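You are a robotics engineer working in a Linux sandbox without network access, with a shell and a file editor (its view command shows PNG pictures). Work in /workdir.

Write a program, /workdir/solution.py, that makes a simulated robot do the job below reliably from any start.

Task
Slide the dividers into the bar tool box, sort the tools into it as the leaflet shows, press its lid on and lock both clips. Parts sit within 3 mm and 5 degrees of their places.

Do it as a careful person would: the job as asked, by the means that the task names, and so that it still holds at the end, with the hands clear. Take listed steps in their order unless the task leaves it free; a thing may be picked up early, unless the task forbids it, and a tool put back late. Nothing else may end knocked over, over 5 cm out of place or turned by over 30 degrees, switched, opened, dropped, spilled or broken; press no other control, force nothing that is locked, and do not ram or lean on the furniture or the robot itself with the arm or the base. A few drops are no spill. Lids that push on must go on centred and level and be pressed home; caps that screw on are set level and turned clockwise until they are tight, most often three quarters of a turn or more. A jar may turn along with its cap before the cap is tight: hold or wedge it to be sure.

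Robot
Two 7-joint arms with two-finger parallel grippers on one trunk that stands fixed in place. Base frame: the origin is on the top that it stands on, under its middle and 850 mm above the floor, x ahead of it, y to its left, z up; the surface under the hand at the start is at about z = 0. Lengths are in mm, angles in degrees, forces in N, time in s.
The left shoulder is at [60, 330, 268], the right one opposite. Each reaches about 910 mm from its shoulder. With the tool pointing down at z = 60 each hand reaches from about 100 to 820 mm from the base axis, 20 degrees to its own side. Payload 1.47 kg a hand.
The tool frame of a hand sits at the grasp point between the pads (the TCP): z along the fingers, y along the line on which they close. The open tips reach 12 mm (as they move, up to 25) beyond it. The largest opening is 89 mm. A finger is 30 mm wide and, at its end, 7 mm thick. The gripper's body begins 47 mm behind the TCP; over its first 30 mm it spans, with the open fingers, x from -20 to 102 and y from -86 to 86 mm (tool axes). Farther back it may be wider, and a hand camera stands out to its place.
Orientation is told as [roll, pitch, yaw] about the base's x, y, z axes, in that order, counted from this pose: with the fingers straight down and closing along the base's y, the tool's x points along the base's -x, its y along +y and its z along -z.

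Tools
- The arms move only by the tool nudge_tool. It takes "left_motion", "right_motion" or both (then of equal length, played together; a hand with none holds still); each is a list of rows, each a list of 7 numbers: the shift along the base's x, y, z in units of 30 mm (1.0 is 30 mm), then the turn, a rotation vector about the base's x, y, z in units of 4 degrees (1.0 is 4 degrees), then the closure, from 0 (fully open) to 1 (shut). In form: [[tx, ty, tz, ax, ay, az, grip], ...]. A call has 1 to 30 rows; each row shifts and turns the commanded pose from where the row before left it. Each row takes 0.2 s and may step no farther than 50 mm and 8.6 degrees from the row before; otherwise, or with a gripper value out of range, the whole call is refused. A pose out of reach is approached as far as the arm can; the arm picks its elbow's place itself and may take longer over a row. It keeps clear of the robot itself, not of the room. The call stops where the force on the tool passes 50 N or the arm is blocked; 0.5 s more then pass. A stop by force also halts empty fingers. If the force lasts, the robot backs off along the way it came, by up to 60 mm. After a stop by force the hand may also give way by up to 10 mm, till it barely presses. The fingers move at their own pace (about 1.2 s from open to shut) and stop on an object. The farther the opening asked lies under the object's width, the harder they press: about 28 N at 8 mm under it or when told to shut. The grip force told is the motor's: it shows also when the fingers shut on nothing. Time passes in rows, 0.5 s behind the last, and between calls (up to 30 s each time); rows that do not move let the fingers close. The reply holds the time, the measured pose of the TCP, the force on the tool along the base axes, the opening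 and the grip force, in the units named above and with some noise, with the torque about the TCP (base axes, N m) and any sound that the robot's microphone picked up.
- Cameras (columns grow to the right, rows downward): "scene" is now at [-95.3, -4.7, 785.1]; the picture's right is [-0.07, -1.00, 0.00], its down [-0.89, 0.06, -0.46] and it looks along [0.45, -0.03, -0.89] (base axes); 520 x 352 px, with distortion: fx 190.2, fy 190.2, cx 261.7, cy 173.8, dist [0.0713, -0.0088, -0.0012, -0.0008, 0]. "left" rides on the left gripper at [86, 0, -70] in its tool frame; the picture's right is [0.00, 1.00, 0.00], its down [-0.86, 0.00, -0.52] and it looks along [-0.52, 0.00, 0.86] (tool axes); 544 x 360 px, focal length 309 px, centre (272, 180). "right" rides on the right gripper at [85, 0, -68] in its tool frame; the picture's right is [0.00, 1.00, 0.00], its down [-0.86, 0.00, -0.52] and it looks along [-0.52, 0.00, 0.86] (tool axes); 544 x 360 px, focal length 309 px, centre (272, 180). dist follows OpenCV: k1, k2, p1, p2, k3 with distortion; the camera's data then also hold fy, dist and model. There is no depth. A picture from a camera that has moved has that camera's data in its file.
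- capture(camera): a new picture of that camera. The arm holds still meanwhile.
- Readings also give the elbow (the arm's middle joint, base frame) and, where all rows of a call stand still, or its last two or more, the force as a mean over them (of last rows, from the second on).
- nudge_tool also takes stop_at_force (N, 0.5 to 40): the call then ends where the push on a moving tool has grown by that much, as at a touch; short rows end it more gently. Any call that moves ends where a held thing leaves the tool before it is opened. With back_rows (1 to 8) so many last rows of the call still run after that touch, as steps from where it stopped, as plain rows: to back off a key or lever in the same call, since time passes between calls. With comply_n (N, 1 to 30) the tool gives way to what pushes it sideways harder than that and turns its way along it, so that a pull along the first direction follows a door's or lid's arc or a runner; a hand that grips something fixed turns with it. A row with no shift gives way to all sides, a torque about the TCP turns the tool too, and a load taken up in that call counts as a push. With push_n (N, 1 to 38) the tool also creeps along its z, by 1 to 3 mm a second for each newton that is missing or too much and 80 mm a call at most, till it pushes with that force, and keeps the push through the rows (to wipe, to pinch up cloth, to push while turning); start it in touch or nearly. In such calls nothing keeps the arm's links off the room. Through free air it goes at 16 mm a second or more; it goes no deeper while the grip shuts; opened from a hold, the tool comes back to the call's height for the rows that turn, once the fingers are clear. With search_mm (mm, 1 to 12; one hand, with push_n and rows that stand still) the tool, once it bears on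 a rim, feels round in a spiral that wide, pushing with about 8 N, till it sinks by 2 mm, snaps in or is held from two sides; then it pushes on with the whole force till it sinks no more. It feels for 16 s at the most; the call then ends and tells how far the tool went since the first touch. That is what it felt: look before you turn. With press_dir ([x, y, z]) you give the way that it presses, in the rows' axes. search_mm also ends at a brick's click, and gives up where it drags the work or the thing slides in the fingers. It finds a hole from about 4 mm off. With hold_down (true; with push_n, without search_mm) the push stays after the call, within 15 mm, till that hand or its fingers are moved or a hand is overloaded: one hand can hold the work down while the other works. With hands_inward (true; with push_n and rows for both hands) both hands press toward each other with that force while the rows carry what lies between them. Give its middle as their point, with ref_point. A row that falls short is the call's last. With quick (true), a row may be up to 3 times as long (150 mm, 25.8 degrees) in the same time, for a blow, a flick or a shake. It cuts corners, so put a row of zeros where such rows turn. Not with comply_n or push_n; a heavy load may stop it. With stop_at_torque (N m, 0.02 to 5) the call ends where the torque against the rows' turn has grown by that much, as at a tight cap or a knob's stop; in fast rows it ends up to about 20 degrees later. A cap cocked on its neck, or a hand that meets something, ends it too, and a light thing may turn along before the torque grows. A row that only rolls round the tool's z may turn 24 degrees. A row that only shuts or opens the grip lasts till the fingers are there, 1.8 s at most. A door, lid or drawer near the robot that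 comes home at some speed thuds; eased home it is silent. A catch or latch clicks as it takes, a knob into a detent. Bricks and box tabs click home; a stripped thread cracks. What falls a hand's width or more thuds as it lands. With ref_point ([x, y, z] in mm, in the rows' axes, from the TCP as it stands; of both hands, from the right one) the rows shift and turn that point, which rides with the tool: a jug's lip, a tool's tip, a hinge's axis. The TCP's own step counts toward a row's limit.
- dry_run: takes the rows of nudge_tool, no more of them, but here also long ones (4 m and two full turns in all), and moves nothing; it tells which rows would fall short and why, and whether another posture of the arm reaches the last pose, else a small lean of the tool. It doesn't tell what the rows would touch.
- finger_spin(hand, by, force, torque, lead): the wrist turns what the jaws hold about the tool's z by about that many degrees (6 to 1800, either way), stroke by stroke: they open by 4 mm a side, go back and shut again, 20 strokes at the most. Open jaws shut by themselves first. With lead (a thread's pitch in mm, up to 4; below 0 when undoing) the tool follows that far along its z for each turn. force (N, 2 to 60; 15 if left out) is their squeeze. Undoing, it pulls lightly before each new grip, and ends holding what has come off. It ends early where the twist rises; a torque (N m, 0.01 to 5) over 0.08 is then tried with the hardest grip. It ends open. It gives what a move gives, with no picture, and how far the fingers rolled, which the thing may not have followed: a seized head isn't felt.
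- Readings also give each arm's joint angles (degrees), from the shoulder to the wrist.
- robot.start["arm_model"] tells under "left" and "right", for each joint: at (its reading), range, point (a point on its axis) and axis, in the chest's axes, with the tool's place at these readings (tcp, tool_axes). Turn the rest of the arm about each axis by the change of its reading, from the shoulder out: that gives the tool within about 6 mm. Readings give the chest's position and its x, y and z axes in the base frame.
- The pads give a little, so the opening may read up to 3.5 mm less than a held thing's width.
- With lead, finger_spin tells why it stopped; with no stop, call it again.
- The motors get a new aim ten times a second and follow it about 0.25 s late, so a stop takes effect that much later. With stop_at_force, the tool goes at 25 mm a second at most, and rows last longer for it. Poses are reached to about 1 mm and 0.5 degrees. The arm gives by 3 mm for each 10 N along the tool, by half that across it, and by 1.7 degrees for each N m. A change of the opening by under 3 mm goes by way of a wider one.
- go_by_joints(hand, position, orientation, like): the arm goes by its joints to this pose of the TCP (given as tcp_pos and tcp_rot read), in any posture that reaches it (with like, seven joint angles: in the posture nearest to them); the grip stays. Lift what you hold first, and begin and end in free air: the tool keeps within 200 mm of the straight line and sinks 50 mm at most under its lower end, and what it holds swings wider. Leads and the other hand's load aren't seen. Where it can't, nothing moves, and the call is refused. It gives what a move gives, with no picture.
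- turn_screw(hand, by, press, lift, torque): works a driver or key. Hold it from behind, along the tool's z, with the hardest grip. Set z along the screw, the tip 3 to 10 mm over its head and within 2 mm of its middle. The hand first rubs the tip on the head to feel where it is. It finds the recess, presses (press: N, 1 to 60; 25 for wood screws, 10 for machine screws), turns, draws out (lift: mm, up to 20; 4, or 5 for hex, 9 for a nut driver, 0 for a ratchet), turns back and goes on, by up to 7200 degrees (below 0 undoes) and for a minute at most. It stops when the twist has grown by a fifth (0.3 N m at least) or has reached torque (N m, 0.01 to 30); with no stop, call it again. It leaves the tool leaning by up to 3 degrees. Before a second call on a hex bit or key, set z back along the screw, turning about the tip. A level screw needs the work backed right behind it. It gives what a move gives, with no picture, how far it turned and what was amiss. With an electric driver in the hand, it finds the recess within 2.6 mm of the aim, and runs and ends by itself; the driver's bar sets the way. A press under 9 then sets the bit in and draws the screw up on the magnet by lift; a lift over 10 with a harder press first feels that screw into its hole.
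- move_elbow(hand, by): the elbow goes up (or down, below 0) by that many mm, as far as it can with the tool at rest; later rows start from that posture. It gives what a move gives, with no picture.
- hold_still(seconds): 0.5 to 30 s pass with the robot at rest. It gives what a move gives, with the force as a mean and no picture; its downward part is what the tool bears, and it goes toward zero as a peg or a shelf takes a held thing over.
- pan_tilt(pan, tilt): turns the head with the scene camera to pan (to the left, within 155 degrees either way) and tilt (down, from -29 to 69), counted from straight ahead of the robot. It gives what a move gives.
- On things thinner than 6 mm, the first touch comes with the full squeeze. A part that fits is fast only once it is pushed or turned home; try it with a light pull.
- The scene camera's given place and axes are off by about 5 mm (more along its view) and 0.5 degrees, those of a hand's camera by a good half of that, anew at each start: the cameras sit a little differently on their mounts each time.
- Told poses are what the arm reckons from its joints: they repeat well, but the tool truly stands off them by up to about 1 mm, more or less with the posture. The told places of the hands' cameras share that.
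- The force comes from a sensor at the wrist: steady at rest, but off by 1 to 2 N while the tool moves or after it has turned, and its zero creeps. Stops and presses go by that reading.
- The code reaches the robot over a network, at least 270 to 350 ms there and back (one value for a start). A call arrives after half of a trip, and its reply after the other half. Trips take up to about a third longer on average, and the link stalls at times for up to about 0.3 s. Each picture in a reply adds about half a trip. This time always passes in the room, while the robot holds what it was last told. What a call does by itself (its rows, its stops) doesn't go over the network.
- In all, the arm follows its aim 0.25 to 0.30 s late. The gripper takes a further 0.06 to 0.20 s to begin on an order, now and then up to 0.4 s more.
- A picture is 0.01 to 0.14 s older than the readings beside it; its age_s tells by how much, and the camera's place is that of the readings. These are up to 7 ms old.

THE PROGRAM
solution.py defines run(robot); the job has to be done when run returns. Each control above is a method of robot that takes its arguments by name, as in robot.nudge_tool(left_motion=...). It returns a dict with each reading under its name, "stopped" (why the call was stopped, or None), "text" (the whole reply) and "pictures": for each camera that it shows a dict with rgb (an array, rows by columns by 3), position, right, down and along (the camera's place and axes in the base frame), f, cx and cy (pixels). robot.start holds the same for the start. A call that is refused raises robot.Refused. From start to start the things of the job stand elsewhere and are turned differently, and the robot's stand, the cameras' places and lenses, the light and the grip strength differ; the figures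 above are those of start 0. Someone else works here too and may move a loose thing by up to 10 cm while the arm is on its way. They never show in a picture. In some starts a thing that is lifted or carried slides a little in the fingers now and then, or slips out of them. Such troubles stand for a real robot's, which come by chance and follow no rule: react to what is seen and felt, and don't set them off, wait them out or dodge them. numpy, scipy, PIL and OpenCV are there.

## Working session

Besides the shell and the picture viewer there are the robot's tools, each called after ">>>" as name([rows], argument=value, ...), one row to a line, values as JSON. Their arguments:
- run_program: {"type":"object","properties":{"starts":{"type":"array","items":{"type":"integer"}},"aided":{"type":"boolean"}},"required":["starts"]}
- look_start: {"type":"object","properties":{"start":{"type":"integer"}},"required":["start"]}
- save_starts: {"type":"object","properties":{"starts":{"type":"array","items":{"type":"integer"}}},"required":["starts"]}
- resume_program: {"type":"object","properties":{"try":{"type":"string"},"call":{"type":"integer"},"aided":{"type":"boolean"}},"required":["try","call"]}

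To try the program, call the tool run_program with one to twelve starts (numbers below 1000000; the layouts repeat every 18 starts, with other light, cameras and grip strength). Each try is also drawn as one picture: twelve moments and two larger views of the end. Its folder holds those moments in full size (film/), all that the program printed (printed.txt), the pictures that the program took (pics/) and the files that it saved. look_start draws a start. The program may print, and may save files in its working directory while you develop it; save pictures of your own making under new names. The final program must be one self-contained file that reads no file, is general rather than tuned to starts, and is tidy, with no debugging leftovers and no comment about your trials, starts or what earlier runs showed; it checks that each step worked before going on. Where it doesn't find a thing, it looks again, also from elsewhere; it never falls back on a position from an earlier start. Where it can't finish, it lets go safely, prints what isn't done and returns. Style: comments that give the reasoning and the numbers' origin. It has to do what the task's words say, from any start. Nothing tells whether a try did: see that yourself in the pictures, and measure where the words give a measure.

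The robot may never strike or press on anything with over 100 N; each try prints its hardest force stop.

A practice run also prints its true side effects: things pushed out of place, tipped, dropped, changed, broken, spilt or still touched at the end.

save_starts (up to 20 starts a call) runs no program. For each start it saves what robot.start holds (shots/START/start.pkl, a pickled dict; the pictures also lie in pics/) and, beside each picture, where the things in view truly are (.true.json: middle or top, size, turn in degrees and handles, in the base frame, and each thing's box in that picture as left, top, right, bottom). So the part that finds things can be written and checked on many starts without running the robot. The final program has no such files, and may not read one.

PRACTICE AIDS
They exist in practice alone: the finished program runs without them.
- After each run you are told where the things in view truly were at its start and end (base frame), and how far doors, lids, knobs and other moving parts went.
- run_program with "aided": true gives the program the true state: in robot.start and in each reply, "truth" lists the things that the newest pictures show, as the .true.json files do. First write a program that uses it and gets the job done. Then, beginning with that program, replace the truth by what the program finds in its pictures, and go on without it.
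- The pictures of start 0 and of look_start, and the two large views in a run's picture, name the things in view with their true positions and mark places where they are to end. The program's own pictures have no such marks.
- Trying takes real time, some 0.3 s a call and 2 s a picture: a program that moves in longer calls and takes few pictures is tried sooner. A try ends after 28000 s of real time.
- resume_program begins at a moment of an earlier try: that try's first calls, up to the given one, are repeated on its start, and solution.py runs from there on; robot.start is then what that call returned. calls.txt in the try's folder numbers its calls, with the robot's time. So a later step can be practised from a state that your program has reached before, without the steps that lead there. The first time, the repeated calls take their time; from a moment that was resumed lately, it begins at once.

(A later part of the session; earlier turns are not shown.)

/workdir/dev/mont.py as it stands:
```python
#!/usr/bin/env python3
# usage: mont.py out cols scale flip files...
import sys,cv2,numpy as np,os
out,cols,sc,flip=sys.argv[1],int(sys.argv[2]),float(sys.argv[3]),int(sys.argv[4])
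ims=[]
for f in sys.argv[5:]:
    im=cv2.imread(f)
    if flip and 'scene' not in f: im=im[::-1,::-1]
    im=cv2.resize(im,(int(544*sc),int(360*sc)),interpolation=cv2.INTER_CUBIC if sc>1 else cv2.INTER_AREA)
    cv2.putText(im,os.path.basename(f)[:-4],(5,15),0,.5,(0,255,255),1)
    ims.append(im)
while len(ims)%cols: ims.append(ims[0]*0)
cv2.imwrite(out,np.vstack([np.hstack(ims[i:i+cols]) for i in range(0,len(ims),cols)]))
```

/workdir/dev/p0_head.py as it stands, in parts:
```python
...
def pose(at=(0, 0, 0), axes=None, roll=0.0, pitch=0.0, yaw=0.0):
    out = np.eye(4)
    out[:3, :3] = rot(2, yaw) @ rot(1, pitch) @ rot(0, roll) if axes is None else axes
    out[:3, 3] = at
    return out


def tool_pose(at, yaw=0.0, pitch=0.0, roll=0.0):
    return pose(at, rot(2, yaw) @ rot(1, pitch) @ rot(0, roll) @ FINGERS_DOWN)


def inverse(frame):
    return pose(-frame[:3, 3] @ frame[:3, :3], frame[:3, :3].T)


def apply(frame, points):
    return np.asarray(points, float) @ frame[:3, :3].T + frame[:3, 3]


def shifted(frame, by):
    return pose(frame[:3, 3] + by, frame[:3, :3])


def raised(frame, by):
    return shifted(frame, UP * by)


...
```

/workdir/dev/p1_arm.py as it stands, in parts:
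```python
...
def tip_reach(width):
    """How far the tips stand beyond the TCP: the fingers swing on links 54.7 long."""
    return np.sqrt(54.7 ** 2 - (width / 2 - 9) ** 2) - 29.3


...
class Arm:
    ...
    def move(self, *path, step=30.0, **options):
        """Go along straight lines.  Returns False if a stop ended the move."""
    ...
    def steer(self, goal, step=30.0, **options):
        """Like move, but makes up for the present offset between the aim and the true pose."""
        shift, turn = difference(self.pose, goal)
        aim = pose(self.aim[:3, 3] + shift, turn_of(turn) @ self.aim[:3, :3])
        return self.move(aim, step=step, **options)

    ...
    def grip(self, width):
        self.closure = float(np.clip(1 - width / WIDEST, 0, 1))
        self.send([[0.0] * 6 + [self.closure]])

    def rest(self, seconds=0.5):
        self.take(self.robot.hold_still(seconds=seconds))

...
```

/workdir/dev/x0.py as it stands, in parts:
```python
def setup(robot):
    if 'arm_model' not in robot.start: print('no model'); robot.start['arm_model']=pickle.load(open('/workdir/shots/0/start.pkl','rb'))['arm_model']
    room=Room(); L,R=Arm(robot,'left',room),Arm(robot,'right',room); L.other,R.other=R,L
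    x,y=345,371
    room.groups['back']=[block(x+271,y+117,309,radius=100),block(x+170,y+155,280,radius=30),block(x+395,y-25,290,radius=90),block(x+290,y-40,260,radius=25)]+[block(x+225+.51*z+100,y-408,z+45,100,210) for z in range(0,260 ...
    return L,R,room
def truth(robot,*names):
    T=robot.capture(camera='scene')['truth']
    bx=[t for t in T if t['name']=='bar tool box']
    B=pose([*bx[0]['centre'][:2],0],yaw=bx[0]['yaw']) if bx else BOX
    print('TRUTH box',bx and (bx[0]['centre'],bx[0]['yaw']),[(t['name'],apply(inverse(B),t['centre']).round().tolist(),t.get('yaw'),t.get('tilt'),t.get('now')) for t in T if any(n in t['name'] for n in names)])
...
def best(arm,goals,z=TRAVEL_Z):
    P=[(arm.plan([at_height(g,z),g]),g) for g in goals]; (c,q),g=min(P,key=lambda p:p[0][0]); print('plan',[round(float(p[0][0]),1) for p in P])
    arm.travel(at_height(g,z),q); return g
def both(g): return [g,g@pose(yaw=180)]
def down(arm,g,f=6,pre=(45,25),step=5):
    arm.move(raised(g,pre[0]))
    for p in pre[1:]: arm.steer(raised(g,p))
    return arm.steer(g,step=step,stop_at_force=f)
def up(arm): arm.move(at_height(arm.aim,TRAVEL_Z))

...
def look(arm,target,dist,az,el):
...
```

>>> resume_program(try="runs/011_start0", call=200, aided=true)

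```text
start 0: the program ran to its end; ended at 455 s after 73 calls; force stops 0; side effects: none; picture: runs/013_start0/film.png
truly, at the start (base frame, mm): bar tool box middle [333.0, -66.0, 43.0], turned -90.0 degrees; long divider middle [345.0, 371.0, 34.0], turned 0.0 degrees; cross divider middle [420.0, 331.0, 34.0], turned 0.0 degrees; cross divider middle [270.0, 331.0, 34.0], turned 0.0 degrees; short divider middle [250.0, 291.0, 34.0], turned 0.0 degrees; sticker roll middle [270.0, 237.0, 26.0], turned -90.0 degrees; spare charger middle [511.0, 55.0, 29.0], turned 47.0 degrees; cased whisk middle [564.0, 282.0, 53.0], turned -8.0 degrees; straw bundle middle [336.0, -253.0, 15.0], turned -5.0 degrees; straw bundle middle [319.0, -290.0, 15.0], turned -5.0 degrees; small measuring cup middle [87.0, 31.0, 24.0], turned -180.0 degrees; small measuring cup middle [301.0, 447.0, 24.0], turned 71.0 degrees; small measuring cup middle [461.0, 136.0, 30.0], turned -79.0 degrees; tool box lid middle [314.0, -410.0, 24.0], turned -5.0 degrees; right lid clip middle [333.0, -204.0, 58.0], turned to 149.5 degrees (shut 0.0, open 150.0); tool box leaflet middle [666.0, -37.0, 133.0], turned -91.0 degrees
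truly, at the end (base frame, mm): bar tool box middle [328.0, -71.0, 43.0], turned -91.0 degrees; long divider middle [370.0, -70.0, 32.0], turned -91.0 degrees; cross divider middle [303.0, -110.0, 32.0], turned 0.0 degrees; cross divider middle [304.0, -30.0, 32.0], turned 0.0 degrees; short divider middle [304.0, 11.0, 32.0], turned -91.0 degrees; sticker roll middle [270.0, 12.0, 24.0], turned -180.0 degrees; spare charger middle [337.0, 8.0, 33.0], turned -91.0 degrees; cased whisk middle [302.0, -153.0, 31.0], turned -90.0 degrees; straw bundle middle [387.0, -79.0, 31.0], turned 88.0 degrees; straw bundle middle [393.0, -70.0, 13.0], turned 89.0 degrees; small measuring cup middle [302.0, -70.0, 56.0], turned 75.0 degrees; small measuring cup middle [303.0, -69.0, 42.0], turned 25.0 degrees; small measuring cup middle [303.0, -69.0, 28.0], turned -140.0 degrees; tool box lid middle [315.0, -409.0, 24.0], turned -5.0 degrees; right lid clip middle [327.0, -209.0, 58.0], turned to 150.0 degrees (shut 0.0, open 150.0); left lid clip middle [330.0, 68.0, 58.0], turned to 150.0 degrees (shut 0.0, open 150.0)
truly, parts that move: right lid clip turns from 0 (shut) to 150 (open) degrees: 149.5 at the start, 149.5 to 150 on the way, 150 at the end; left lid clip turns from 0 (shut) to 150 (open) degrees: 149.8 at the start, 149.8 to 150 on the way, 150 at the end
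```

```bash
cd /workdir/runs/013_start0; cut -c1-250 log.txt | grep -v captu | sed 's/the force on the tool changed.*//' | grep -v go_by; tail -1 calls.txt; python3 ../../dev/mont.py /tmp/m.png 4 .8 1 $(ls pics/*{left,right}.png | sort | grep -v 000_)
```

```text
   #1 nudge l  d=[0.0,0.0,0.0] t=338.6 [334.2,-146.4,240.0] [-0.1,-17.8,179.8] F[0.0,0.2,-0.1] T[-0.02,0.0,0.0] w=44.1/0.1
plan [0.2, 0.1]
   #3 nudge l  d=[0.0,0.0,-112.2] t=342.6 [302.4,-152.4,128.0] [0.1,0.1,178.7] F[-0.1,0.1,0.1] T[-0.02,-0.02,0.01] w=44.1/0.1
   #4 nudge l  d=[-0.1,-0.1,-35.2] t=343.9 [302.5,-152.6,93.5] [0.1,0.1,178.7] F[0.1,0.2,0.0] T[-0.03,0.01,0.01] w=44.1/0.1
   #5 nudge l {'stop_at_force': 5} d=[-0.2,0.1,-25.7] t=346.9 [302.6,-152.2,70.6] [-0.1,0.0,179.2] F[-0.1,-0.1,-0.1] T[0.01,-0.04,-0.01] w=44.1/0.0 stopped in row 9 (left hand): 
TRUTH box ([329.0, -72.0, 43.0], -91.0) [('cased whisk', [81.0, -26.0, 31.0], -91.0, 90, None)]
   #8 nudge l  d=[0.0,0.0,40.0] t=349.3 [302.4,-152.2,111.1] [-0.1,0.0,179.2] F[0.1,-0.1,-0.5] T[0.02,0.0,0.01] w=44.1/0.2
TRUTH box ([329.0, -72.0, 43.0], -91.0) [('cased whisk', [81.0, -26.0, 31.0], -91.0, 90, None)]
   #10 nudge l  d=[0.0,0.0,129.4] t=351.7 [302.3,-152.6,240.8] [0.0,0.0,179.2] F[0.0,-0.1,-0.2] T[0.02,-0.03,0.0] w=44.1/0.1
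   #14 nudge r  d=[0.0,0.0,0.0] t=365.1 [286.5,-319.9,277.7] [-0.2,-18.7,85.1] F[1.1,-0.1,0.5] T[-0.03,0.16,0.15] w=28.1/0.1
plan [0.3]
   #16 nudge r  d=[0.0,0.0,-161.6] t=369.7 [393.5,-296.0,78.3] [0.0,-0.2,174.9] F[1.1,0.3,0.1] T[-0.05,0.22,0.12] w=28.1/0.0
   #17 nudge r  d=[0.2,-0.5,-19.9] t=370.8 [393.5,-297.4,59.1] [0.0,0.0,174.9] F[0.7,0.2,0.3] T[-0.03,0.17,0.12] w=28.1/0.1
   #18 nudge r {'stop_at_force': 5} d=[0.2,0.9,-25.7] t=373.2 [394.2,-296.8,34.6] [0.1,0.1,174.9] F[-0.1,0.2,0.6] T[-0.05,0.01,0.0] w=28.1/0.1 stopped in row 6 (right hand): 
   #19 nudge r  d=[0.0,0.0,0.0] t=374.7 [394.3,-296.8,34.9] [0.1,0.1,174.9] F[0.3,-0.1,0.8] T[-0.01,0.04,-0.01] w=19.8/27.5
   #20 nudge r  d=[0.0,0.0,205.4] t=377.8 [393.9,-296.5,238.4] [0.1,0.1,174.9] F[0.1,-0.1,-0.2] T[0.0,0.01,0.0] w=19.8/27.6
plan [0.4, 0.2]
   #23 nudge r  d=[0.0,0.0,-65.7] t=383.0 [392.7,-11.9,174.1] [0.2,15.1,-91.0] F[-0.2,0.1,0.0] T[-0.02,-0.05,-0.03] w=19.8/27.8
   #24 nudge r  d=[0.6,0.3,-29.8] t=384.1 [394.1,-11.8,144.3] [-0.2,15.3,-91.1] F[-0.1,0.1,0.1] T[-0.01,-0.06,-0.05] w=19.8/28.2
   #25 nudge r {'stop_at_force': 2} d=[-0.8,0.2,-70.0] t=388.1 [392.2,-10.9,78.0] [-0.1,15.3,-91.6] F[0.1,0.0,-0.2] T[0.01,0.02,0.01] w=19.8/27.8 stopped in row 14 (right hand): 
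TRUTH box ([329.0, -72.0, 43.0], -91.0) [('straw bundle', [181.0, 10.0, 15.0], -5.0, 0, None), ('straw bundle', [5.0, 61.0, 39.0], 88.0, 15, None)]
   #29 nudge r  d=[0.0,0.0,0.0] t=391.6 [392.5,-10.9,78.2] [-0.1,15.3,-91.6] F[0.9,-0.1,0.2] T[0.01,0.0,0.01] w=23.9/0.0
   #30 nudge r  d=[0.0,0.0,60.0] t=393.1 [392.9,-11.8,137.1] [-0.1,15.3,-91.6] F[0.1,-0.1,-0.2] T[0.02,0.02,0.0] w=23.9/0.1
TRUTH box ([328.0, -72.0, 43.0], -91.0) [('straw bundle', [181.0, 11.0, 15.0], -5.0, 0, None), ('straw bundle', [-0.0, 61.0, 13.0], 89.0, 0, None)]
   #33 nudge r  d=[0.0,0.0,0.0] t=395.7 [392.0,-11.7,137.8] [-0.1,15.3,-91.6] F[0.1,0.0,-0.1] T[0.01,0.02,0.01] w=36.1/0.1
   #34 nudge r  d=[0.0,0.0,102.0] t=397.4 [392.6,-11.6,239.9] [-0.1,15.4,-91.6] F[0.2,-0.1,-0.2] T[0.03,0.03,0.02] w=36.1/0.1
plan [0.3, 0.0]
   #36 nudge r  d=[0.0,0.0,-126.3] t=402.4 [388.8,-73.3,113.5] [0.0,-0.1,178.7] F[0.2,-0.2,-0.2] T[0.02,0.08,0.04] w=36.1/0.1
   #37 nudge r  d=[-0.3,0.1,-49.8] t=403.6 [388.1,-73.9,63.6] [0.0,-0.1,178.6] F[0.4,-0.3,-0.2] T[0.04,0.11,0.05] w=36.1/0.1
   #38 nudge r {'stop_at_force': 3} d=[0.4,0.7,-19.9] t=406.1 [388.7,-73.0,47.0] [0.0,-0.1,179.1] F[-0.1,0.0,0.7] T[0.02,0.02,0.01] w=36.1/0.7 stopped in row 7 (right hand): 
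   #39 nudge r  d=[0.0,0.0,-1.0] t=407.2 [389.0,-72.8,46.9] [-0.1,0.0,179.1] F[-0.4,-0.3,2.6] T[0.01,0.02,0.0] w=36.1/0.2
   #40 nudge r  d=[10.0,-0.2,0.0] t=409.3 [400.0,-72.4,48.5] [0.0,0.0,179.2] F[0.0,-1.4,6.3] T[-0.08,0.02,0.03] w=36.5/0.7
TRUTH box ([328.0, -72.0, 43.0], -91.0) [('straw bundle', [181.0, 11.0, 15.0], -5.0, 0, None), ('straw bundle', [-1.0, 67.0, 14.0], 89.0, 31, None)]
   #43 nudge r  d=[0.0,0.0,10.0] t=411.5 [398.6,-72.8,55.5] [0.0,-0.1,179.1] F[0.2,-0.1,-0.1] T[0.0,0.02,0.0] w=36.1/0.1
   #44 nudge r  d=[-10.2,-0.0,-2.3] t=412.6 [388.6,-73.1,53.7] [0.0,0.3,178.8] F[0.3,-0.1,-0.1] T[-0.02,0.05,0.01] w=36.1/0.1
   #45 nudge r {'stop_at_force': 3} d=[-0.1,-0.1,-10.0] t=414.4 [388.9,-72.8,47.0] [0.0,0.2,178.8] F[-0.1,-0.1,0.6] T[0.0,-0.02,0.0] w=36.1/0.1 stopped in row 4 (right hand): 
   #46 nudge r  d=[0.0,0.0,-1.0] t=415.5 [389.0,-72.6,46.9] [-0.1,0.3,178.8] F[-0.5,-0.4,2.6] T[0.03,-0.01,0.01] w=36.1/0.1
   #47 nudge r  d=[10.0,-0.2,0.0] t=417.6 [399.0,-72.1,48.4] [0.0,0.3,178.9] F[-0.7,-1.2,5.5] T[-0.01,0.01,0.05] w=36.1/0.4
TRUTH box ([328.0, -72.0, 43.0], -91.0) [('straw bundle', [181.0, 11.0, 15.0], -5.0, 0, None), ('straw bundle', [-1.0, 68.0, 14.0], 89.0, 25, None)]
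   #50 nudge r  d=[0.0,0.0,10.0] t=419.7 [398.4,-72.7,55.3] [0.0,0.2,178.8] F[0.1,0.1,-0.1] T[-0.02,0.01,-0.01] w=36.1/0.0
   #51 nudge r  d=[0.0,0.0,184.0] t=422.0 [399.2,-73.1,239.9] [-0.1,0.3,178.8] F[-0.1,-0.2,0.1] T[0.02,-0.01,-0.01] w=36.1/0.1
   #52 nudge r  d=[0.0,0.0,0.0] t=423.3 [399.3,-72.9,239.7] [0.0,0.3,178.8] F[0.0,0.0,0.1] T[0.0,0.01,0.0] w=28.1/0.0
plan [0.0]
   #54 nudge r  d=[0.0,0.0,-161.6] t=427.1 [411.3,-259.3,78.4] [-0.1,-0.1,175.1] F[-0.1,-0.2,0.2] T[0.03,-0.02,0.01] w=28.1/0.0
   #55 nudge r  d=[-0.6,-0.2,-20.0] t=428.2 [409.4,-259.9,58.2] [-0.1,-0.1,175.1] F[-0.3,0.1,0.2] T[0.0,-0.03,0.01] w=28.1/0.1
   #56 nudge r {'stop_at_force': 5} d=[1.3,0.4,-24.8] t=430.3 [411.6,-260.0,37.6] [0.0,0.0,174.7] F[-0.1,-0.1,0.0] T[0.0,-0.02,-0.01] w=28.1/0.1 stopped in row 5 (right hand): 
   #57 nudge r  d=[0.0,0.0,0.0] t=431.8 [411.4,-260.0,37.6] [0.0,0.0,174.7] F[0.0,-0.2,0.0] T[0.03,0.01,-0.01] w=19.8/28.2
   #58 nudge r  d=[0.0,0.0,202.4] t=434.1 [410.6,-259.2,239.6] [0.0,-0.1,174.7] F[0.0,0.0,-0.5] T[-0.01,0.01,0.01] w=19.8/27.7
plan [0.4, 0.3]
   #61 nudge r  d=[0.0,0.0,-53.2] t=438.6 [389.1,-18.0,187.1] [-0.1,19.8,-91.3] F[-0.1,0.0,0.3] T[-0.02,-0.05,-0.05] w=19.8/27.9
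   #62 nudge r  d=[-0.3,0.3,-30.3] t=439.8 [388.6,-18.0,156.9] [0.2,19.6,-91.3] F[-0.1,-0.1,0.3] T[-0.01,-0.06,-0.04] w=19.8/27.6
   #63 nudge r {'stop_at_force': 2} d=[0.2,0.3,-70.1] t=443.1 [388.1,-18.0,109.2] [0.2,19.6,-91.2] F[0.1,0.1,-0.2] T[0.01,0.0,0.01] w=19.8/27.9 stopped in row 12 (right hand): 
TRUTH box ([329.0, -71.0, 43.0], -91.0) [('straw bundle', [9.0, 57.0, 64.0], 89.0, 19, None), ('straw bundle', [-2.0, 64.0, 13.0], 89.0, 0, None)]
   #67 nudge r  d=[0.0,0.0,0.0] t=446.4 [388.3,-17.8,109.4] [0.2,19.6,-90.7] F[0.0,0.1,-0.2] T[0.0,-0.01,-0.01] w=23.2/0.0
   #68 nudge r  d=[0.0,0.0,60.0] t=447.7 [388.3,-18.3,169.2] [0.3,19.6,-90.7] F[-0.1,0.2,0.0] T[-0.02,-0.02,0.0] w=23.2/0.0
TRUTH box ([328.0, -71.0, 43.0], -91.0) [('straw bundle', [7.0, 59.0, 31.0], 88.0, 18, None), ('straw bundle', [-2.0, 65.0, 13.0], 89.0, 0, None)]
   #71 nudge r  d=[0.0,0.0,70.8] t=450.3 [388.8,-17.7,240.2] [0.2,19.6,-90.7] F[-0.1,0.1,-0.2] T[0.0,-0.03,-0.01] w=23.2/0.1
real 117 cpu 1
273 454.6 s capture
```

View /tmp/m.png

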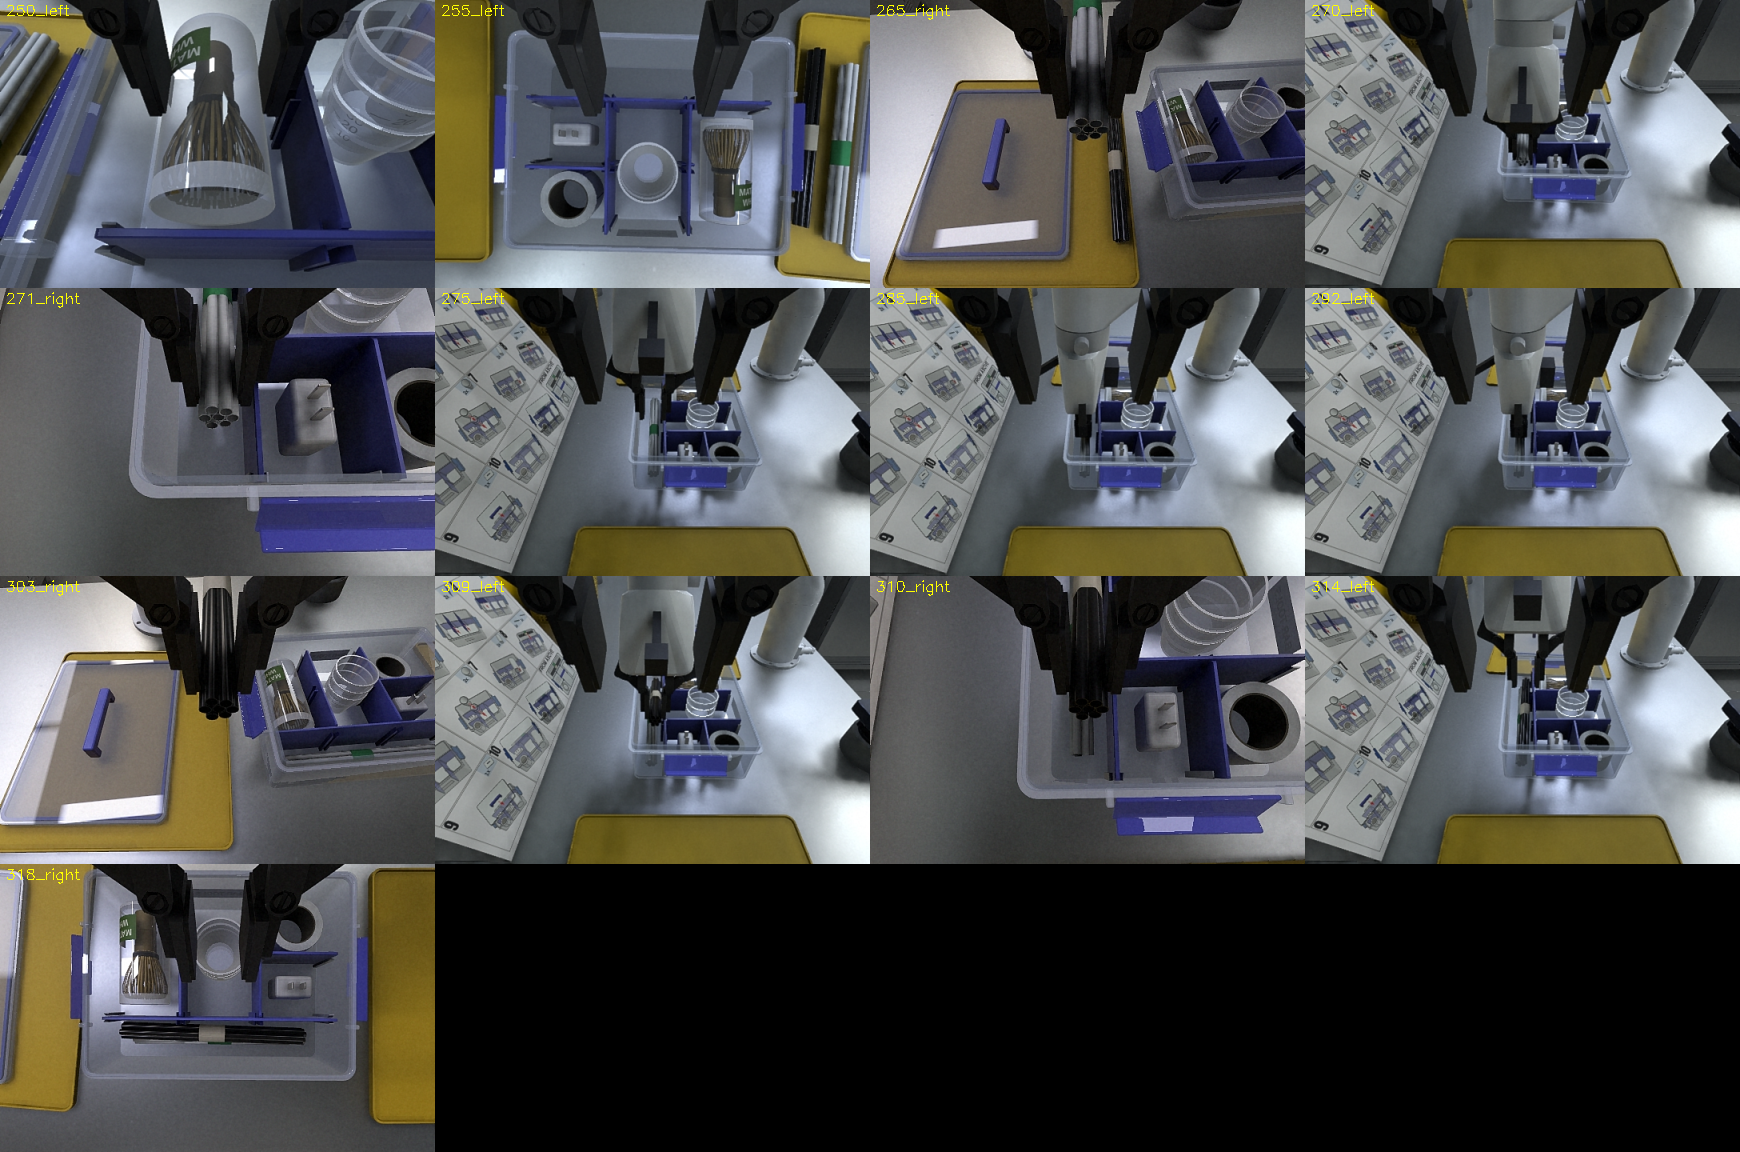

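```bash
cd /workdir/dev
cat > x7.py <<'E'
def run(robot):
    global BOX
    BOX=pose([329,-72,0],yaw=-91)
    L,R,room=setup(robot); L.closure=1-44/89
    def shot(): robot.capture(camera='left')
    for src,v0,v,al in (((319,-290),76,80.3,28.5),((336,-253),59.5,59.5,19.5)):
        R.grip(27); tip=tip_reach(20)
        S=pose([*src,6],yaw=-5); 
        g=best(R,[S@tool_pose([88,0,2+tip],180)]); down(R,g,5); R.grip(0); up(R); robot.capture(camera='right'); G=inverse(S)@g
        g=best(R,[BOX@pose([0,v0,4],yaw=y)@pose([-100,0,3],pitch=-al)@pose([100,0,0])@G for y in (0,180)]); down(R,g,2,(100,70)); 
        R.steer(shifted(g,BOX[:3,1]*(v-v0)),step=2); R.move(raised(R.aim,-5),step=2,stop_at_force=2); shot(); robot.capture(camera='right'); truth(robot,'straw')
        R.grip(R.width+4); R.move(raised(R.aim,60)); shot(); truth(robot,'straw')
        up(R)
    R.grip(40); tip=tip_reach(14); S=pose([314.5,-409.5,6],yaw=-5)
    g=best(R,both(S@tool_pose([0,0,36-16+tip]))); down(R,g,5); R.grip(0); up(R); robot.capture(camera='right')
    look(L,apply(BOX,[-120,0,90]),260,-90,20)
    g=best(R,both(BOX@tool_pose([0,0,70+36-16+tip]))); R.move(raised(g,80)); shot(); down(R,g,3,(50,30),3); shot(); truth(robot,'lid')
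    for k in range(8):
        ok=R.move(raised(R.aim,-2),step=2); R.rest(); truth(robot,'box lid')
        if not ok or R.force[2]>32: break
    shot(); R.move(raised(R.aim,R.force[2]*.3)); R.grip(30); up(R); shot(); truth(robot,'lid')
E
cat p0_head.py p1_arm.py x0.py x7.py dbg.py > ../solution.py
```

```text
(no output)
```

>>> resume_program(try="runs/013_start0", call=213, aided=true)

```text
start 0: the program ran to its end; ended at 490 s after 91 calls; force stops 0; side effects: none; picture: runs/014_start0/film.png
truly, at the start (base frame, mm): bar tool box middle [333.0, -66.0, 43.0], turned -90.0 degrees; long divider middle [345.0, 371.0, 34.0], turned 0.0 degrees; cross divider middle [420.0, 331.0, 34.0], turned 0.0 degrees; cross divider middle [270.0, 331.0, 34.0], turned 0.0 degrees; short divider middle [250.0, 291.0, 34.0], turned 0.0 degrees; sticker roll middle [270.0, 237.0, 26.0], turned -90.0 degrees; spare charger middle [511.0, 55.0, 29.0], turned 47.0 degrees; cased whisk middle [564.0, 282.0, 53.0], turned -8.0 degrees; straw bundle middle [336.0, -253.0, 15.0], turned -5.0 degrees; straw bundle middle [319.0, -290.0, 15.0], turned -5.0 degrees; small measuring cup middle [87.0, 31.0, 24.0], turned -180.0 degrees; small measuring cup middle [301.0, 447.0, 24.0], turned 71.0 degrees; small measuring cup middle [461.0, 136.0, 30.0], turned -79.0 degrees; tool box lid middle [314.0, -410.0, 24.0], turned -5.0 degrees; right lid clip middle [333.0, -204.0, 58.0], turned to 149.5 degrees (shut 0.0, open 150.0); tool box leaflet middle [666.0, -37.0, 133.0], turned -91.0 degrees
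truly, at the end (base frame, mm): bar tool box middle [331.0, -70.0, 43.0], turned -91.0 degrees; long divider middle [373.0, -70.0, 32.0], turned -91.0 degrees; cross divider middle [306.0, -109.0, 32.0], turned -1.0 degrees; cross divider middle [307.0, -29.0, 32.0], turned 0.0 degrees; short divider middle [307.0, 12.0, 32.0], turned -91.0 degrees; sticker roll middle [273.0, 13.0, 24.0], turned -180.0 degrees; spare charger middle [340.0, 9.0, 33.0], turned -91.0 degrees; cased whisk middle [304.0, -152.0, 31.0], turned -91.0 degrees; straw bundle middle [390.0, -73.0, 13.0], turned 89.0 degrees; straw bundle middle [410.0, -77.0, 13.0], turned 89.0 degrees; small measuring cup middle [305.0, -69.0, 56.0], turned 74.0 degrees; small measuring cup middle [305.0, -69.0, 42.0], turned 25.0 degrees; small measuring cup middle [306.0, -68.0, 28.0], turned -141.0 degrees; tool box lid middle [331.0, -70.0, 97.0], turned 89.0 degrees; left lid clip middle [334.0, 68.0, 58.0], turned to 150.0 degrees (shut 0.0, open 150.0); left tool tray middle [345.0, 255.0, 10.0], turned -90.0 degrees
truly, parts that move: right lid clip turns from 0 (shut) to 150 (open) degrees: 149.5 at the start, 149.5 to 150 on the way, 150 at the end; left lid clip turns from 0 (shut) to 150 (open) degrees: 149.9 at the start, 149.9 to 150 on the way, 150 at the end
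```

```bash
cd /workdir/runs/014_start0; cut -c1-250 log.txt | grep -v captu | sed 's/the force on the tool changed.*//' | grep -E "TRUTH|stop_at|hold|sound|heard|REF|Err"; tail -1 calls.txt; python3 ../../dev/mont.py /tmp/m.png 3 1 1 $(ls pics/*{left,right}.png | sort | grep -v 000_ | tail -6)
```

```text
   #5 nudge r {'stop_at_force': 5} d=[-0.4,0.9,-25.0] t=373.3 [406.7,-296.9,34.3] [0.5,0.3,174.9] F[-0.1,0.1,0.5] T[-0.03,0.01,-0.01] w=27.4/0.1 stopped in row 6 (right hand): 
   #12 nudge r {'stop_at_force': 2} d=[0.5,0.4,-69.0] t=386.6 [405.9,-21.1,121.6] [0.0,28.3,-91.0] F[-0.1,-0.2,0.0] T[0.03,-0.03,-0.01] w=19.8/27.7
   #14 nudge r {'stop_at_force': 2} d=[0.0,0.0,-5.0] t=389.9 [410.6,-21.4,118.2] [0.0,28.6,-91.0] F[-0.4,0.4,1.0] T[-0.13,0.0,-0.03] w=19.8/27.8 stopped in row 3 (right hand): 
TRUTH box ([329.0, -72.0, 43.0], -91.0) [('straw bundle', [181.0, 10.0, 15.0], -5.0, 0, None), ('straw bundle', [16.0, 80.0, 59.0], 89.0, 28, None)]
TRUTH box ([329.0, -72.0, 43.0], -91.0) [('straw bundle', [181.0, 10.0, 15.0], -5.0, 0, None), ('straw bundle', [5.0, 80.0, 13.0], 89.0, 0, None)]
   #27 nudge r {'stop_at_force': 5} d=[0.4,-0.1,-25.0] t=406.8 [423.6,-260.8,34.4] [-0.3,0.2,175.3] F[-1.5,-0.1,4.2] T[0.05,0.03,0.02] w=27.4/0.1
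   #34 nudge r {'stop_at_force': 2} d=[-0.5,0.8,-71.0] t=420.4 [389.7,-4.1,95.8] [0.0,19.5,-90.6] F[0.2,0.0,-0.2] T[0.03,0.03,0.02] w=19.8/28.1
   #36 nudge r {'stop_at_force': 2} d=[0.0,0.0,-5.0] t=422.9 [389.6,-5.1,93.2] [0.0,19.5,-91.1] F[0.1,-0.1,0.2] T[-0.03,0.02,0.01] w=19.8/27.8 stopped in row 3 (right hand): 
TRUTH box ([329.0, -72.0, 43.0], -91.0) [('straw bundle', [8.0, 59.0, 46.0], 89.0, 19, None), ('straw bundle', [5.0, 80.0, 13.0], 89.0, 0, None)]
TRUTH box ([329.0, -72.0, 43.0], -91.0) [('straw bundle', [1.0, 59.0, 13.0], 89.0, 0, None), ('straw bundle', [5.0, 80.0, 13.0], 89.0, 0, None)]
   #49 nudge r {'stop_at_force': 5} d=[-0.4,-0.1,-26.0] t=439.7 [314.1,-409.0,50.6] [0.0,0.1,174.6] F[-0.3,0.1,0.1] T[-0.03,-0.02,0.01] w=39.9/0.1
   #59 nudge r {'stop_at_force': 3} d=[-0.3,0.2,-30.7] t=455.8 [329.5,-72.0,124.5] [-0.1,0.1,-91.1] F[-0.2,0.3,-0.2] T[0.11,-0.11,0.08] w=14.1/27.8 heard: snap stopped in row 10 (right hand): 
TRUTH box ([329.0, -72.0, 43.0], -91.0) [('tool box lid', [0.0, 0.0, 97.0], 89.0, 0, None), ('right lid clip', [139.0, -1.0, 58.0], None, None, 150.0), ('left lid clip', [-138.0, 1.0, 58.0], None, None, 150.0)]
   #63 hold_ r {'seconds': 0.5} t=459.5 [329.5,-72.0,124.5] [-0.2,0.1,-91.1] F[-1.1,-0.8,2.6] T[0.03,-0.11,-0.07] w=14.1/27.9
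TRUTH box ([329.0, -72.0, 43.0], -91.0) [('tool box lid', [0.0, 0.0, 97.0], 89.0, 0, None)]
   #66 hold_ r {'seconds': 0.5} t=462.7 [329.6,-71.9,124.5] [-0.2,0.1,-91.1] F[-2.6,-2.5,7.3] T[-0.04,-0.03,0.0] w=14.1/28.0
TRUTH box ([329.0, -72.0, 43.0], -91.0) [('tool box lid', [0.0, 0.0, 97.0], 89.0, 0, None)]
   #69 hold_ r {'seconds': 0.5} t=466.0 [329.7,-71.8,124.5] [-0.2,0.1,-91.1] F[-1.9,-3.9,11.1] T[-0.06,0.05,0.09] w=14.1/27.7
TRUTH box ([329.0, -72.0, 43.0], -91.0) [('tool box lid', [0.0, 0.0, 97.0], 89.0, 0, None)]
   #72 hold_ r {'seconds': 0.5} t=469.2 [329.8,-71.6,124.4] [-0.1,0.1,-91.1] F[-3.3,-3.3,14.7] T[-0.16,0.06,0.03] w=14.1/27.8
TRUTH box ([329.0, -72.0, 43.0], -91.0) [('tool box lid', [0.0, 0.0, 97.0], 89.0, 0, None)]
   #75 hold_ r {'seconds': 0.5} t=472.4 [329.8,-71.5,124.6] [-0.1,0.1,-91.1] F[-5.0,-4.8,19.4] T[-0.2,0.09,-0.07] w=14.1/28.3
TRUTH box ([329.0, -72.0, 43.0], -91.0) [('tool box lid', [0.0, 0.0, 97.0], 89.0, 0, None)]
   #78 hold_ r {'seconds': 0.5} t=475.7 [330.3,-71.1,124.6] [-0.1,0.1,-91.1] F[-6.0,-5.9,23.4] T[-0.15,0.16,0.01] w=14.1/28.1
TRUTH box ([330.0, -71.0, 43.0], -91.0) [('tool box lid', [0.0, 0.0, 97.0], 89.0, 0, None)]
   #81 hold_ r {'seconds': 0.5} t=478.9 [330.9,-70.5,124.4] [0.0,0.2,-91.1] F[-6.1,-6.1,26.9] T[-0.22,0.15,0.01] w=14.1/28.1
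TRUTH box ([330.0, -71.0, 43.0], -91.0) [('tool box lid', [0.0, 0.0, 97.0], 89.0, 0, None)]
   #84 hold_ r {'seconds': 0.5} t=482.2 [331.4,-70.1,124.4] [0.1,0.4,-91.1] F[-7.1,-7.1,30.6] T[-0.18,0.16,0.0] w=14.1/27.9
TRUTH box ([331.0, -70.0, 43.0], -91.0) [('tool box lid', [-0.0, 0.0, 97.0], 89.0, 0, None)]
TRUTH box ([331.0, -70.0, 43.0], -91.0) [('tool box lid', [-0.0, 0.0, 97.0], 89.0, 0, None), ('left lid clip', [-138.0, 1.0, 58.0], None, None, 150.0)]
304 489.9 s capture
```

View /tmp/m.png

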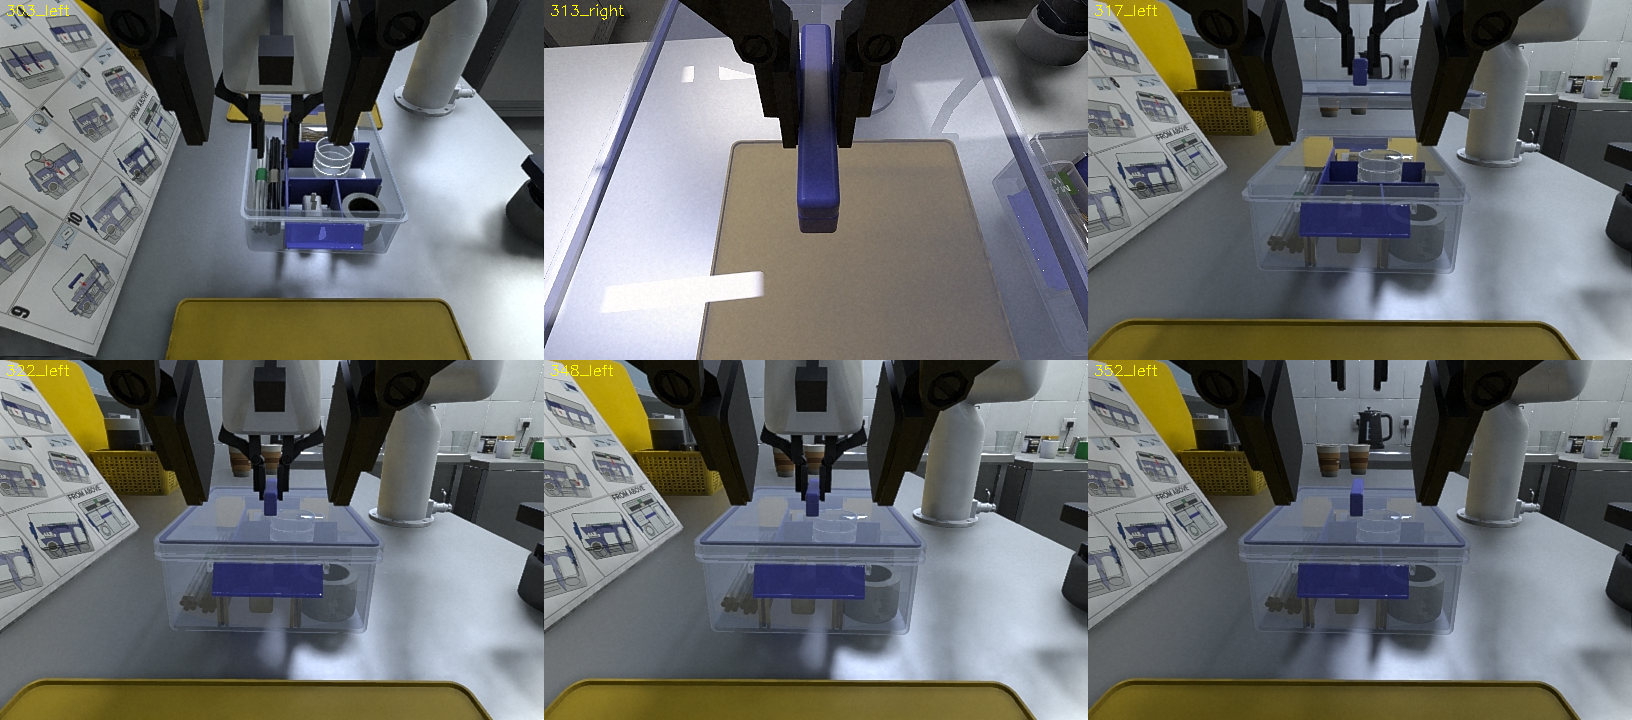

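```bash
cd /workdir/dev
cat > x8.py <<'E'
def run(robot):
    global BOX
    BOX=pose([331,-70,0],yaw=-91)
    L,R,room=setup(robot); L.closure=1-44/89; R.closure=1-30/89
    look(R,apply(BOX,[-135,0,70]),260,20,25)
    def shot(): robot.capture(camera='right')
    tip=tip_reach(44); E=BOX@pose(yaw=180)
    f=lambda u,z: E@tool_pose([u,0,z],0,40)@pose([-15,0,-tip])
    print(f(150,40))
    best(L,[f(175,38)]); L.move(f(175,38)); L.steer(f(148,38),step=5); shot()
    P=[(148,48),(148,56),(149,64)]+[(130.5+19*np.sin(np.radians(a)),70+19*np.cos(np.radians(a))) for a in (80,60,45,30,20,14,8,2)]
    for p in P:
        L.move(f(*p),step=2,stop_at_force=15); L.rest(); print(p); truth(robot,'clip'); shot()
    L.move(f(170,110)); truth(robot,'lid'); shot()
E
cat p0_head.py p1_arm.py x0.py x8.py dbg.py > ../solution.py
```

```text
(no output)
```

>>> resume_program(try="runs/014_start0", call=302, aided=true)

```text
start 0: the program ran to its end; ended at 549 s after 52 calls; force stops 0; side effects: none; picture: runs/015_start0/film.png
truly, at the start (base frame, mm): bar tool box middle [333.0, -66.0, 43.0], turned -90.0 degrees; long divider middle [345.0, 371.0, 34.0], turned 0.0 degrees; cross divider middle [420.0, 331.0, 34.0], turned 0.0 degrees; cross divider middle [270.0, 331.0, 34.0], turned 0.0 degrees; short divider middle [250.0, 291.0, 34.0], turned 0.0 degrees; sticker roll middle [270.0, 237.0, 26.0], turned -90.0 degrees; spare charger middle [511.0, 55.0, 29.0], turned 47.0 degrees; cased whisk middle [564.0, 282.0, 53.0], turned -8.0 degrees; straw bundle middle [336.0, -253.0, 15.0], turned -5.0 degrees; straw bundle middle [319.0, -290.0, 15.0], turned -5.0 degrees; small measuring cup middle [87.0, 31.0, 24.0], turned -180.0 degrees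; small measuring cup middle [301.0, 447.0, 24.0], turned 71.0 degrees; small measuring cup middle [461.0, 136.0, 30.0], turned -79.0 degrees; tool box lid middle [314.0, -410.0, 24.0], turned -5.0 degrees; right lid clip middle [333.0, -204.0, 58.0], turned to 149.5 degrees (shut 0.0, open 150.0); tool box leaflet middle [666.0, -37.0, 133.0], turned -91.0 degrees
truly, at the end (base frame, mm): bar tool box middle [331.0, -80.0, 43.0], turned -91.0 degrees; long divider middle [373.0, -80.0, 32.0], turned -91.0 degrees; cross divider middle [306.0, -119.0, 32.0], turned -1.0 degrees; cross divider middle [307.0, -39.0, 32.0], turned 0.0 degrees; short divider middle [307.0, 2.0, 32.0], turned -91.0 degrees; sticker roll middle [274.0, 3.0, 24.0], turned 180.0 degrees; spare charger middle [340.0, -1.0, 33.0], turned -91.0 degrees; cased whisk middle [304.0, -161.0, 31.0], turned -91.0 degrees; straw bundle middle [391.0, -82.0, 13.0], turned 89.0 degrees; straw bundle middle [411.0, -87.0, 13.0], turned 89.0 degrees; small measuring cup middle [305.0, -79.0, 56.0], turned 74.0 degrees; small measuring cup middle [305.0, -78.0, 42.0], turned 25.0 degrees; small measuring cup middle [306.0, -78.0, 28.0], turned -141.0 degrees; tool box lid middle [331.0, -80.0, 97.0], turned 89.0 degrees; left lid clip middle [334.0, 59.0, 82.0], turned to 43.2 degrees (shut 0.0, open 150.0); left tool tray middle [345.0, 255.0, 10.0], turned -90.0 degrees
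truly, parts that move: right lid clip turns from 0 (shut) to 150 (open) degrees: 149.5 at the start, 149.5 to 150 on the way, 150 at the end; left lid clip turns from 0 (shut) to 150 (open) degrees: 149.9 at the start, 41.9 to 150 on the way, 43.2 at the end
```

```bash
cd /workdir/runs/015_start0; cut -c1-250 log.txt | grep -v captu | sed 's/the force on the tool changed.*//' | grep -E "TRUTH|hold|heard|REF|Err|^\(|NoWay"; tail -1 calls.txt; python3 - <<'E'
import cv2,glob,numpy as np
F=sorted(glob.glob('pics/*right.png'))[-12:]
I=[cv2.resize(cv2.imread(f)[110:250,182:362],None,fx=2.2,fy=2.2,interpolation=cv2.INTER_CUBIC) for f in F]
cv2.imwrite('/tmp/m.png',np.vstack([np.hstack(I[i:i+4]) for i in (0,4,8)]))
E
```

```text
   #7 hold_ l {'seconds': 0.5} t=504.3 [333.4,105.1,57.2] [0.0,39.9,89.1] F[-0.1,-0.1,-0.3] T[-0.01,-0.04,0.0] w=44.1/0.1
(148, 48)
TRUTH box ([331.0, -70.0, 43.0], -91.0) [('left lid clip', [-138.0, 1.0, 58.0], None, None, 150.0)]
   #11 hold_ l {'seconds': 0.5} t=508.6 [333.5,105.1,65.2] [0.0,39.8,89.1] F[0.2,1.0,-0.4] T[-0.01,0.0,-0.01] w=44.1/0.0
(148, 56)
TRUTH box ([331.0, -73.0, 43.0], -91.0) [('left lid clip', [-141.0, 1.0, 60.0], None, None, 135.4)]
   #15 hold_ l {'seconds': 0.5} t=512.9 [333.3,105.7,73.4] [0.0,39.8,89.1] F[0.0,1.7,-0.3] T[0.07,0.0,0.01] w=44.1/0.0
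(149, 64)
TRUTH box ([331.0, -75.0, 43.0], -91.0) [('left lid clip', [-144.0, -1.0, 65.0], None, None, 115.3)]
   #19 hold_ l {'seconds': 0.5} t=517.3 [333.2,105.6,82.7] [0.0,39.9,89.1] F[-0.1,0.2,-0.2] T[-0.04,-0.01,0.01] w=44.1/0.0
(np.float64(149.21134730723196), np.float64(73.29931537567168))
TRUTH box ([331.0, -76.0, 43.0], -91.0) [('left lid clip', [-145.0, -1.0, 70.0], None, None, 92.7)]
   #23 hold_ l {'seconds': 0.5} t=521.5 [333.1,103.8,89.2] [0.0,39.9,89.1] F[0.2,1.7,0.7] T[-0.02,0.01,0.0] w=44.1/0.1
(np.float64(146.95448267190434), np.float64(79.5))
TRUTH box ([331.0, -76.0, 43.0], -91.0) [('left lid clip', [-145.0, -1.0, 74.0], None, None, 79.2)]
   #27 hold_ l {'seconds': 0.5} t=525.5 [333.0,100.6,92.8] [0.0,39.9,89.1] F[-0.1,1.5,1.3] T[0.01,0.0,0.02] w=44.1/0.0
(np.float64(143.9350288425444), np.float64(83.4350288425444))
TRUTH box ([331.0, -77.0, 43.0], -91.0) [('left lid clip', [-144.0, -1.0, 76.0], None, None, 69.8)]
   #31 hold_ l {'seconds': 0.5} t=529.5 [332.7,97.6,96.6] [0.0,39.9,89.1] F[0.2,1.9,2.1] T[-0.05,-0.01,0.01] w=44.1/0.4
(np.float64(140.0), np.float64(86.45448267190434))
TRUTH box ([331.0, -77.0, 43.0], -91.0) [('left lid clip', [-142.0, -0.0, 79.0], None, None, 58.4)]
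   #35 hold_ l {'seconds': 0.5} t=533.3 [333.6,93.8,98.2] [0.1,39.9,89.1] F[0.3,1.4,2.0] T[-0.03,0.01,0.01] w=44.1/0.3
(np.float64(136.99838272318772), np.float64(87.85415979493226))
TRUTH box ([331.0, -79.0, 43.0], -91.0) [('left lid clip', [-142.0, 1.0, 80.0], None, None, 53.6)]
   #39 hold_ l {'seconds': 0.5} t=536.9 [333.4,92.5,99.0] [0.1,40.0,89.1] F[-0.5,2.9,3.9] T[-0.07,0.04,0.0] w=44.1/0.8
(np.float64(135.09651601639368), np.float64(88.43561879924394))
TRUTH box ([331.0, -79.0, 43.0], -91.0) [('left lid clip', [-141.0, 1.0, 80.0], None, None, 49.6)]
   #43 hold_ l {'seconds': 0.5} t=540.5 [333.9,90.1,99.9] [0.0,40.1,89.1] F[-0.9,3.4,5.1] T[-0.14,0.01,0.01] w=44.5/0.5
(np.float64(133.14428891824124), np.float64(88.81509330608984))
TRUTH box ([331.0, -80.0, 43.0], -91.0) [('left lid clip', [-140.0, 1.0, 81.0], None, None, 45.9)]
   #47 hold_ l {'seconds': 0.5} t=544.1 [334.0,88.5,100.6] [0.0,40.1,89.1] F[0.3,3.2,5.0] T[-0.11,0.06,-0.03] w=44.5/0.5
(np.float64(131.1630904373475), np.float64(88.98842571336282))
TRUTH box ([331.0, -80.0, 43.0], -91.0) [('left lid clip', [-139.0, 1.0, 82.0], None, None, 42.0)]
TRUTH box ([331.0, -80.0, 43.0], -91.0) [('tool box lid', [-0.0, 0.0, 97.0], 89.0, 0, None), ('left lid clip', [-139.0, 1.0, 82.0], None, None, 43.2)]
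354 548.2 s capture
```

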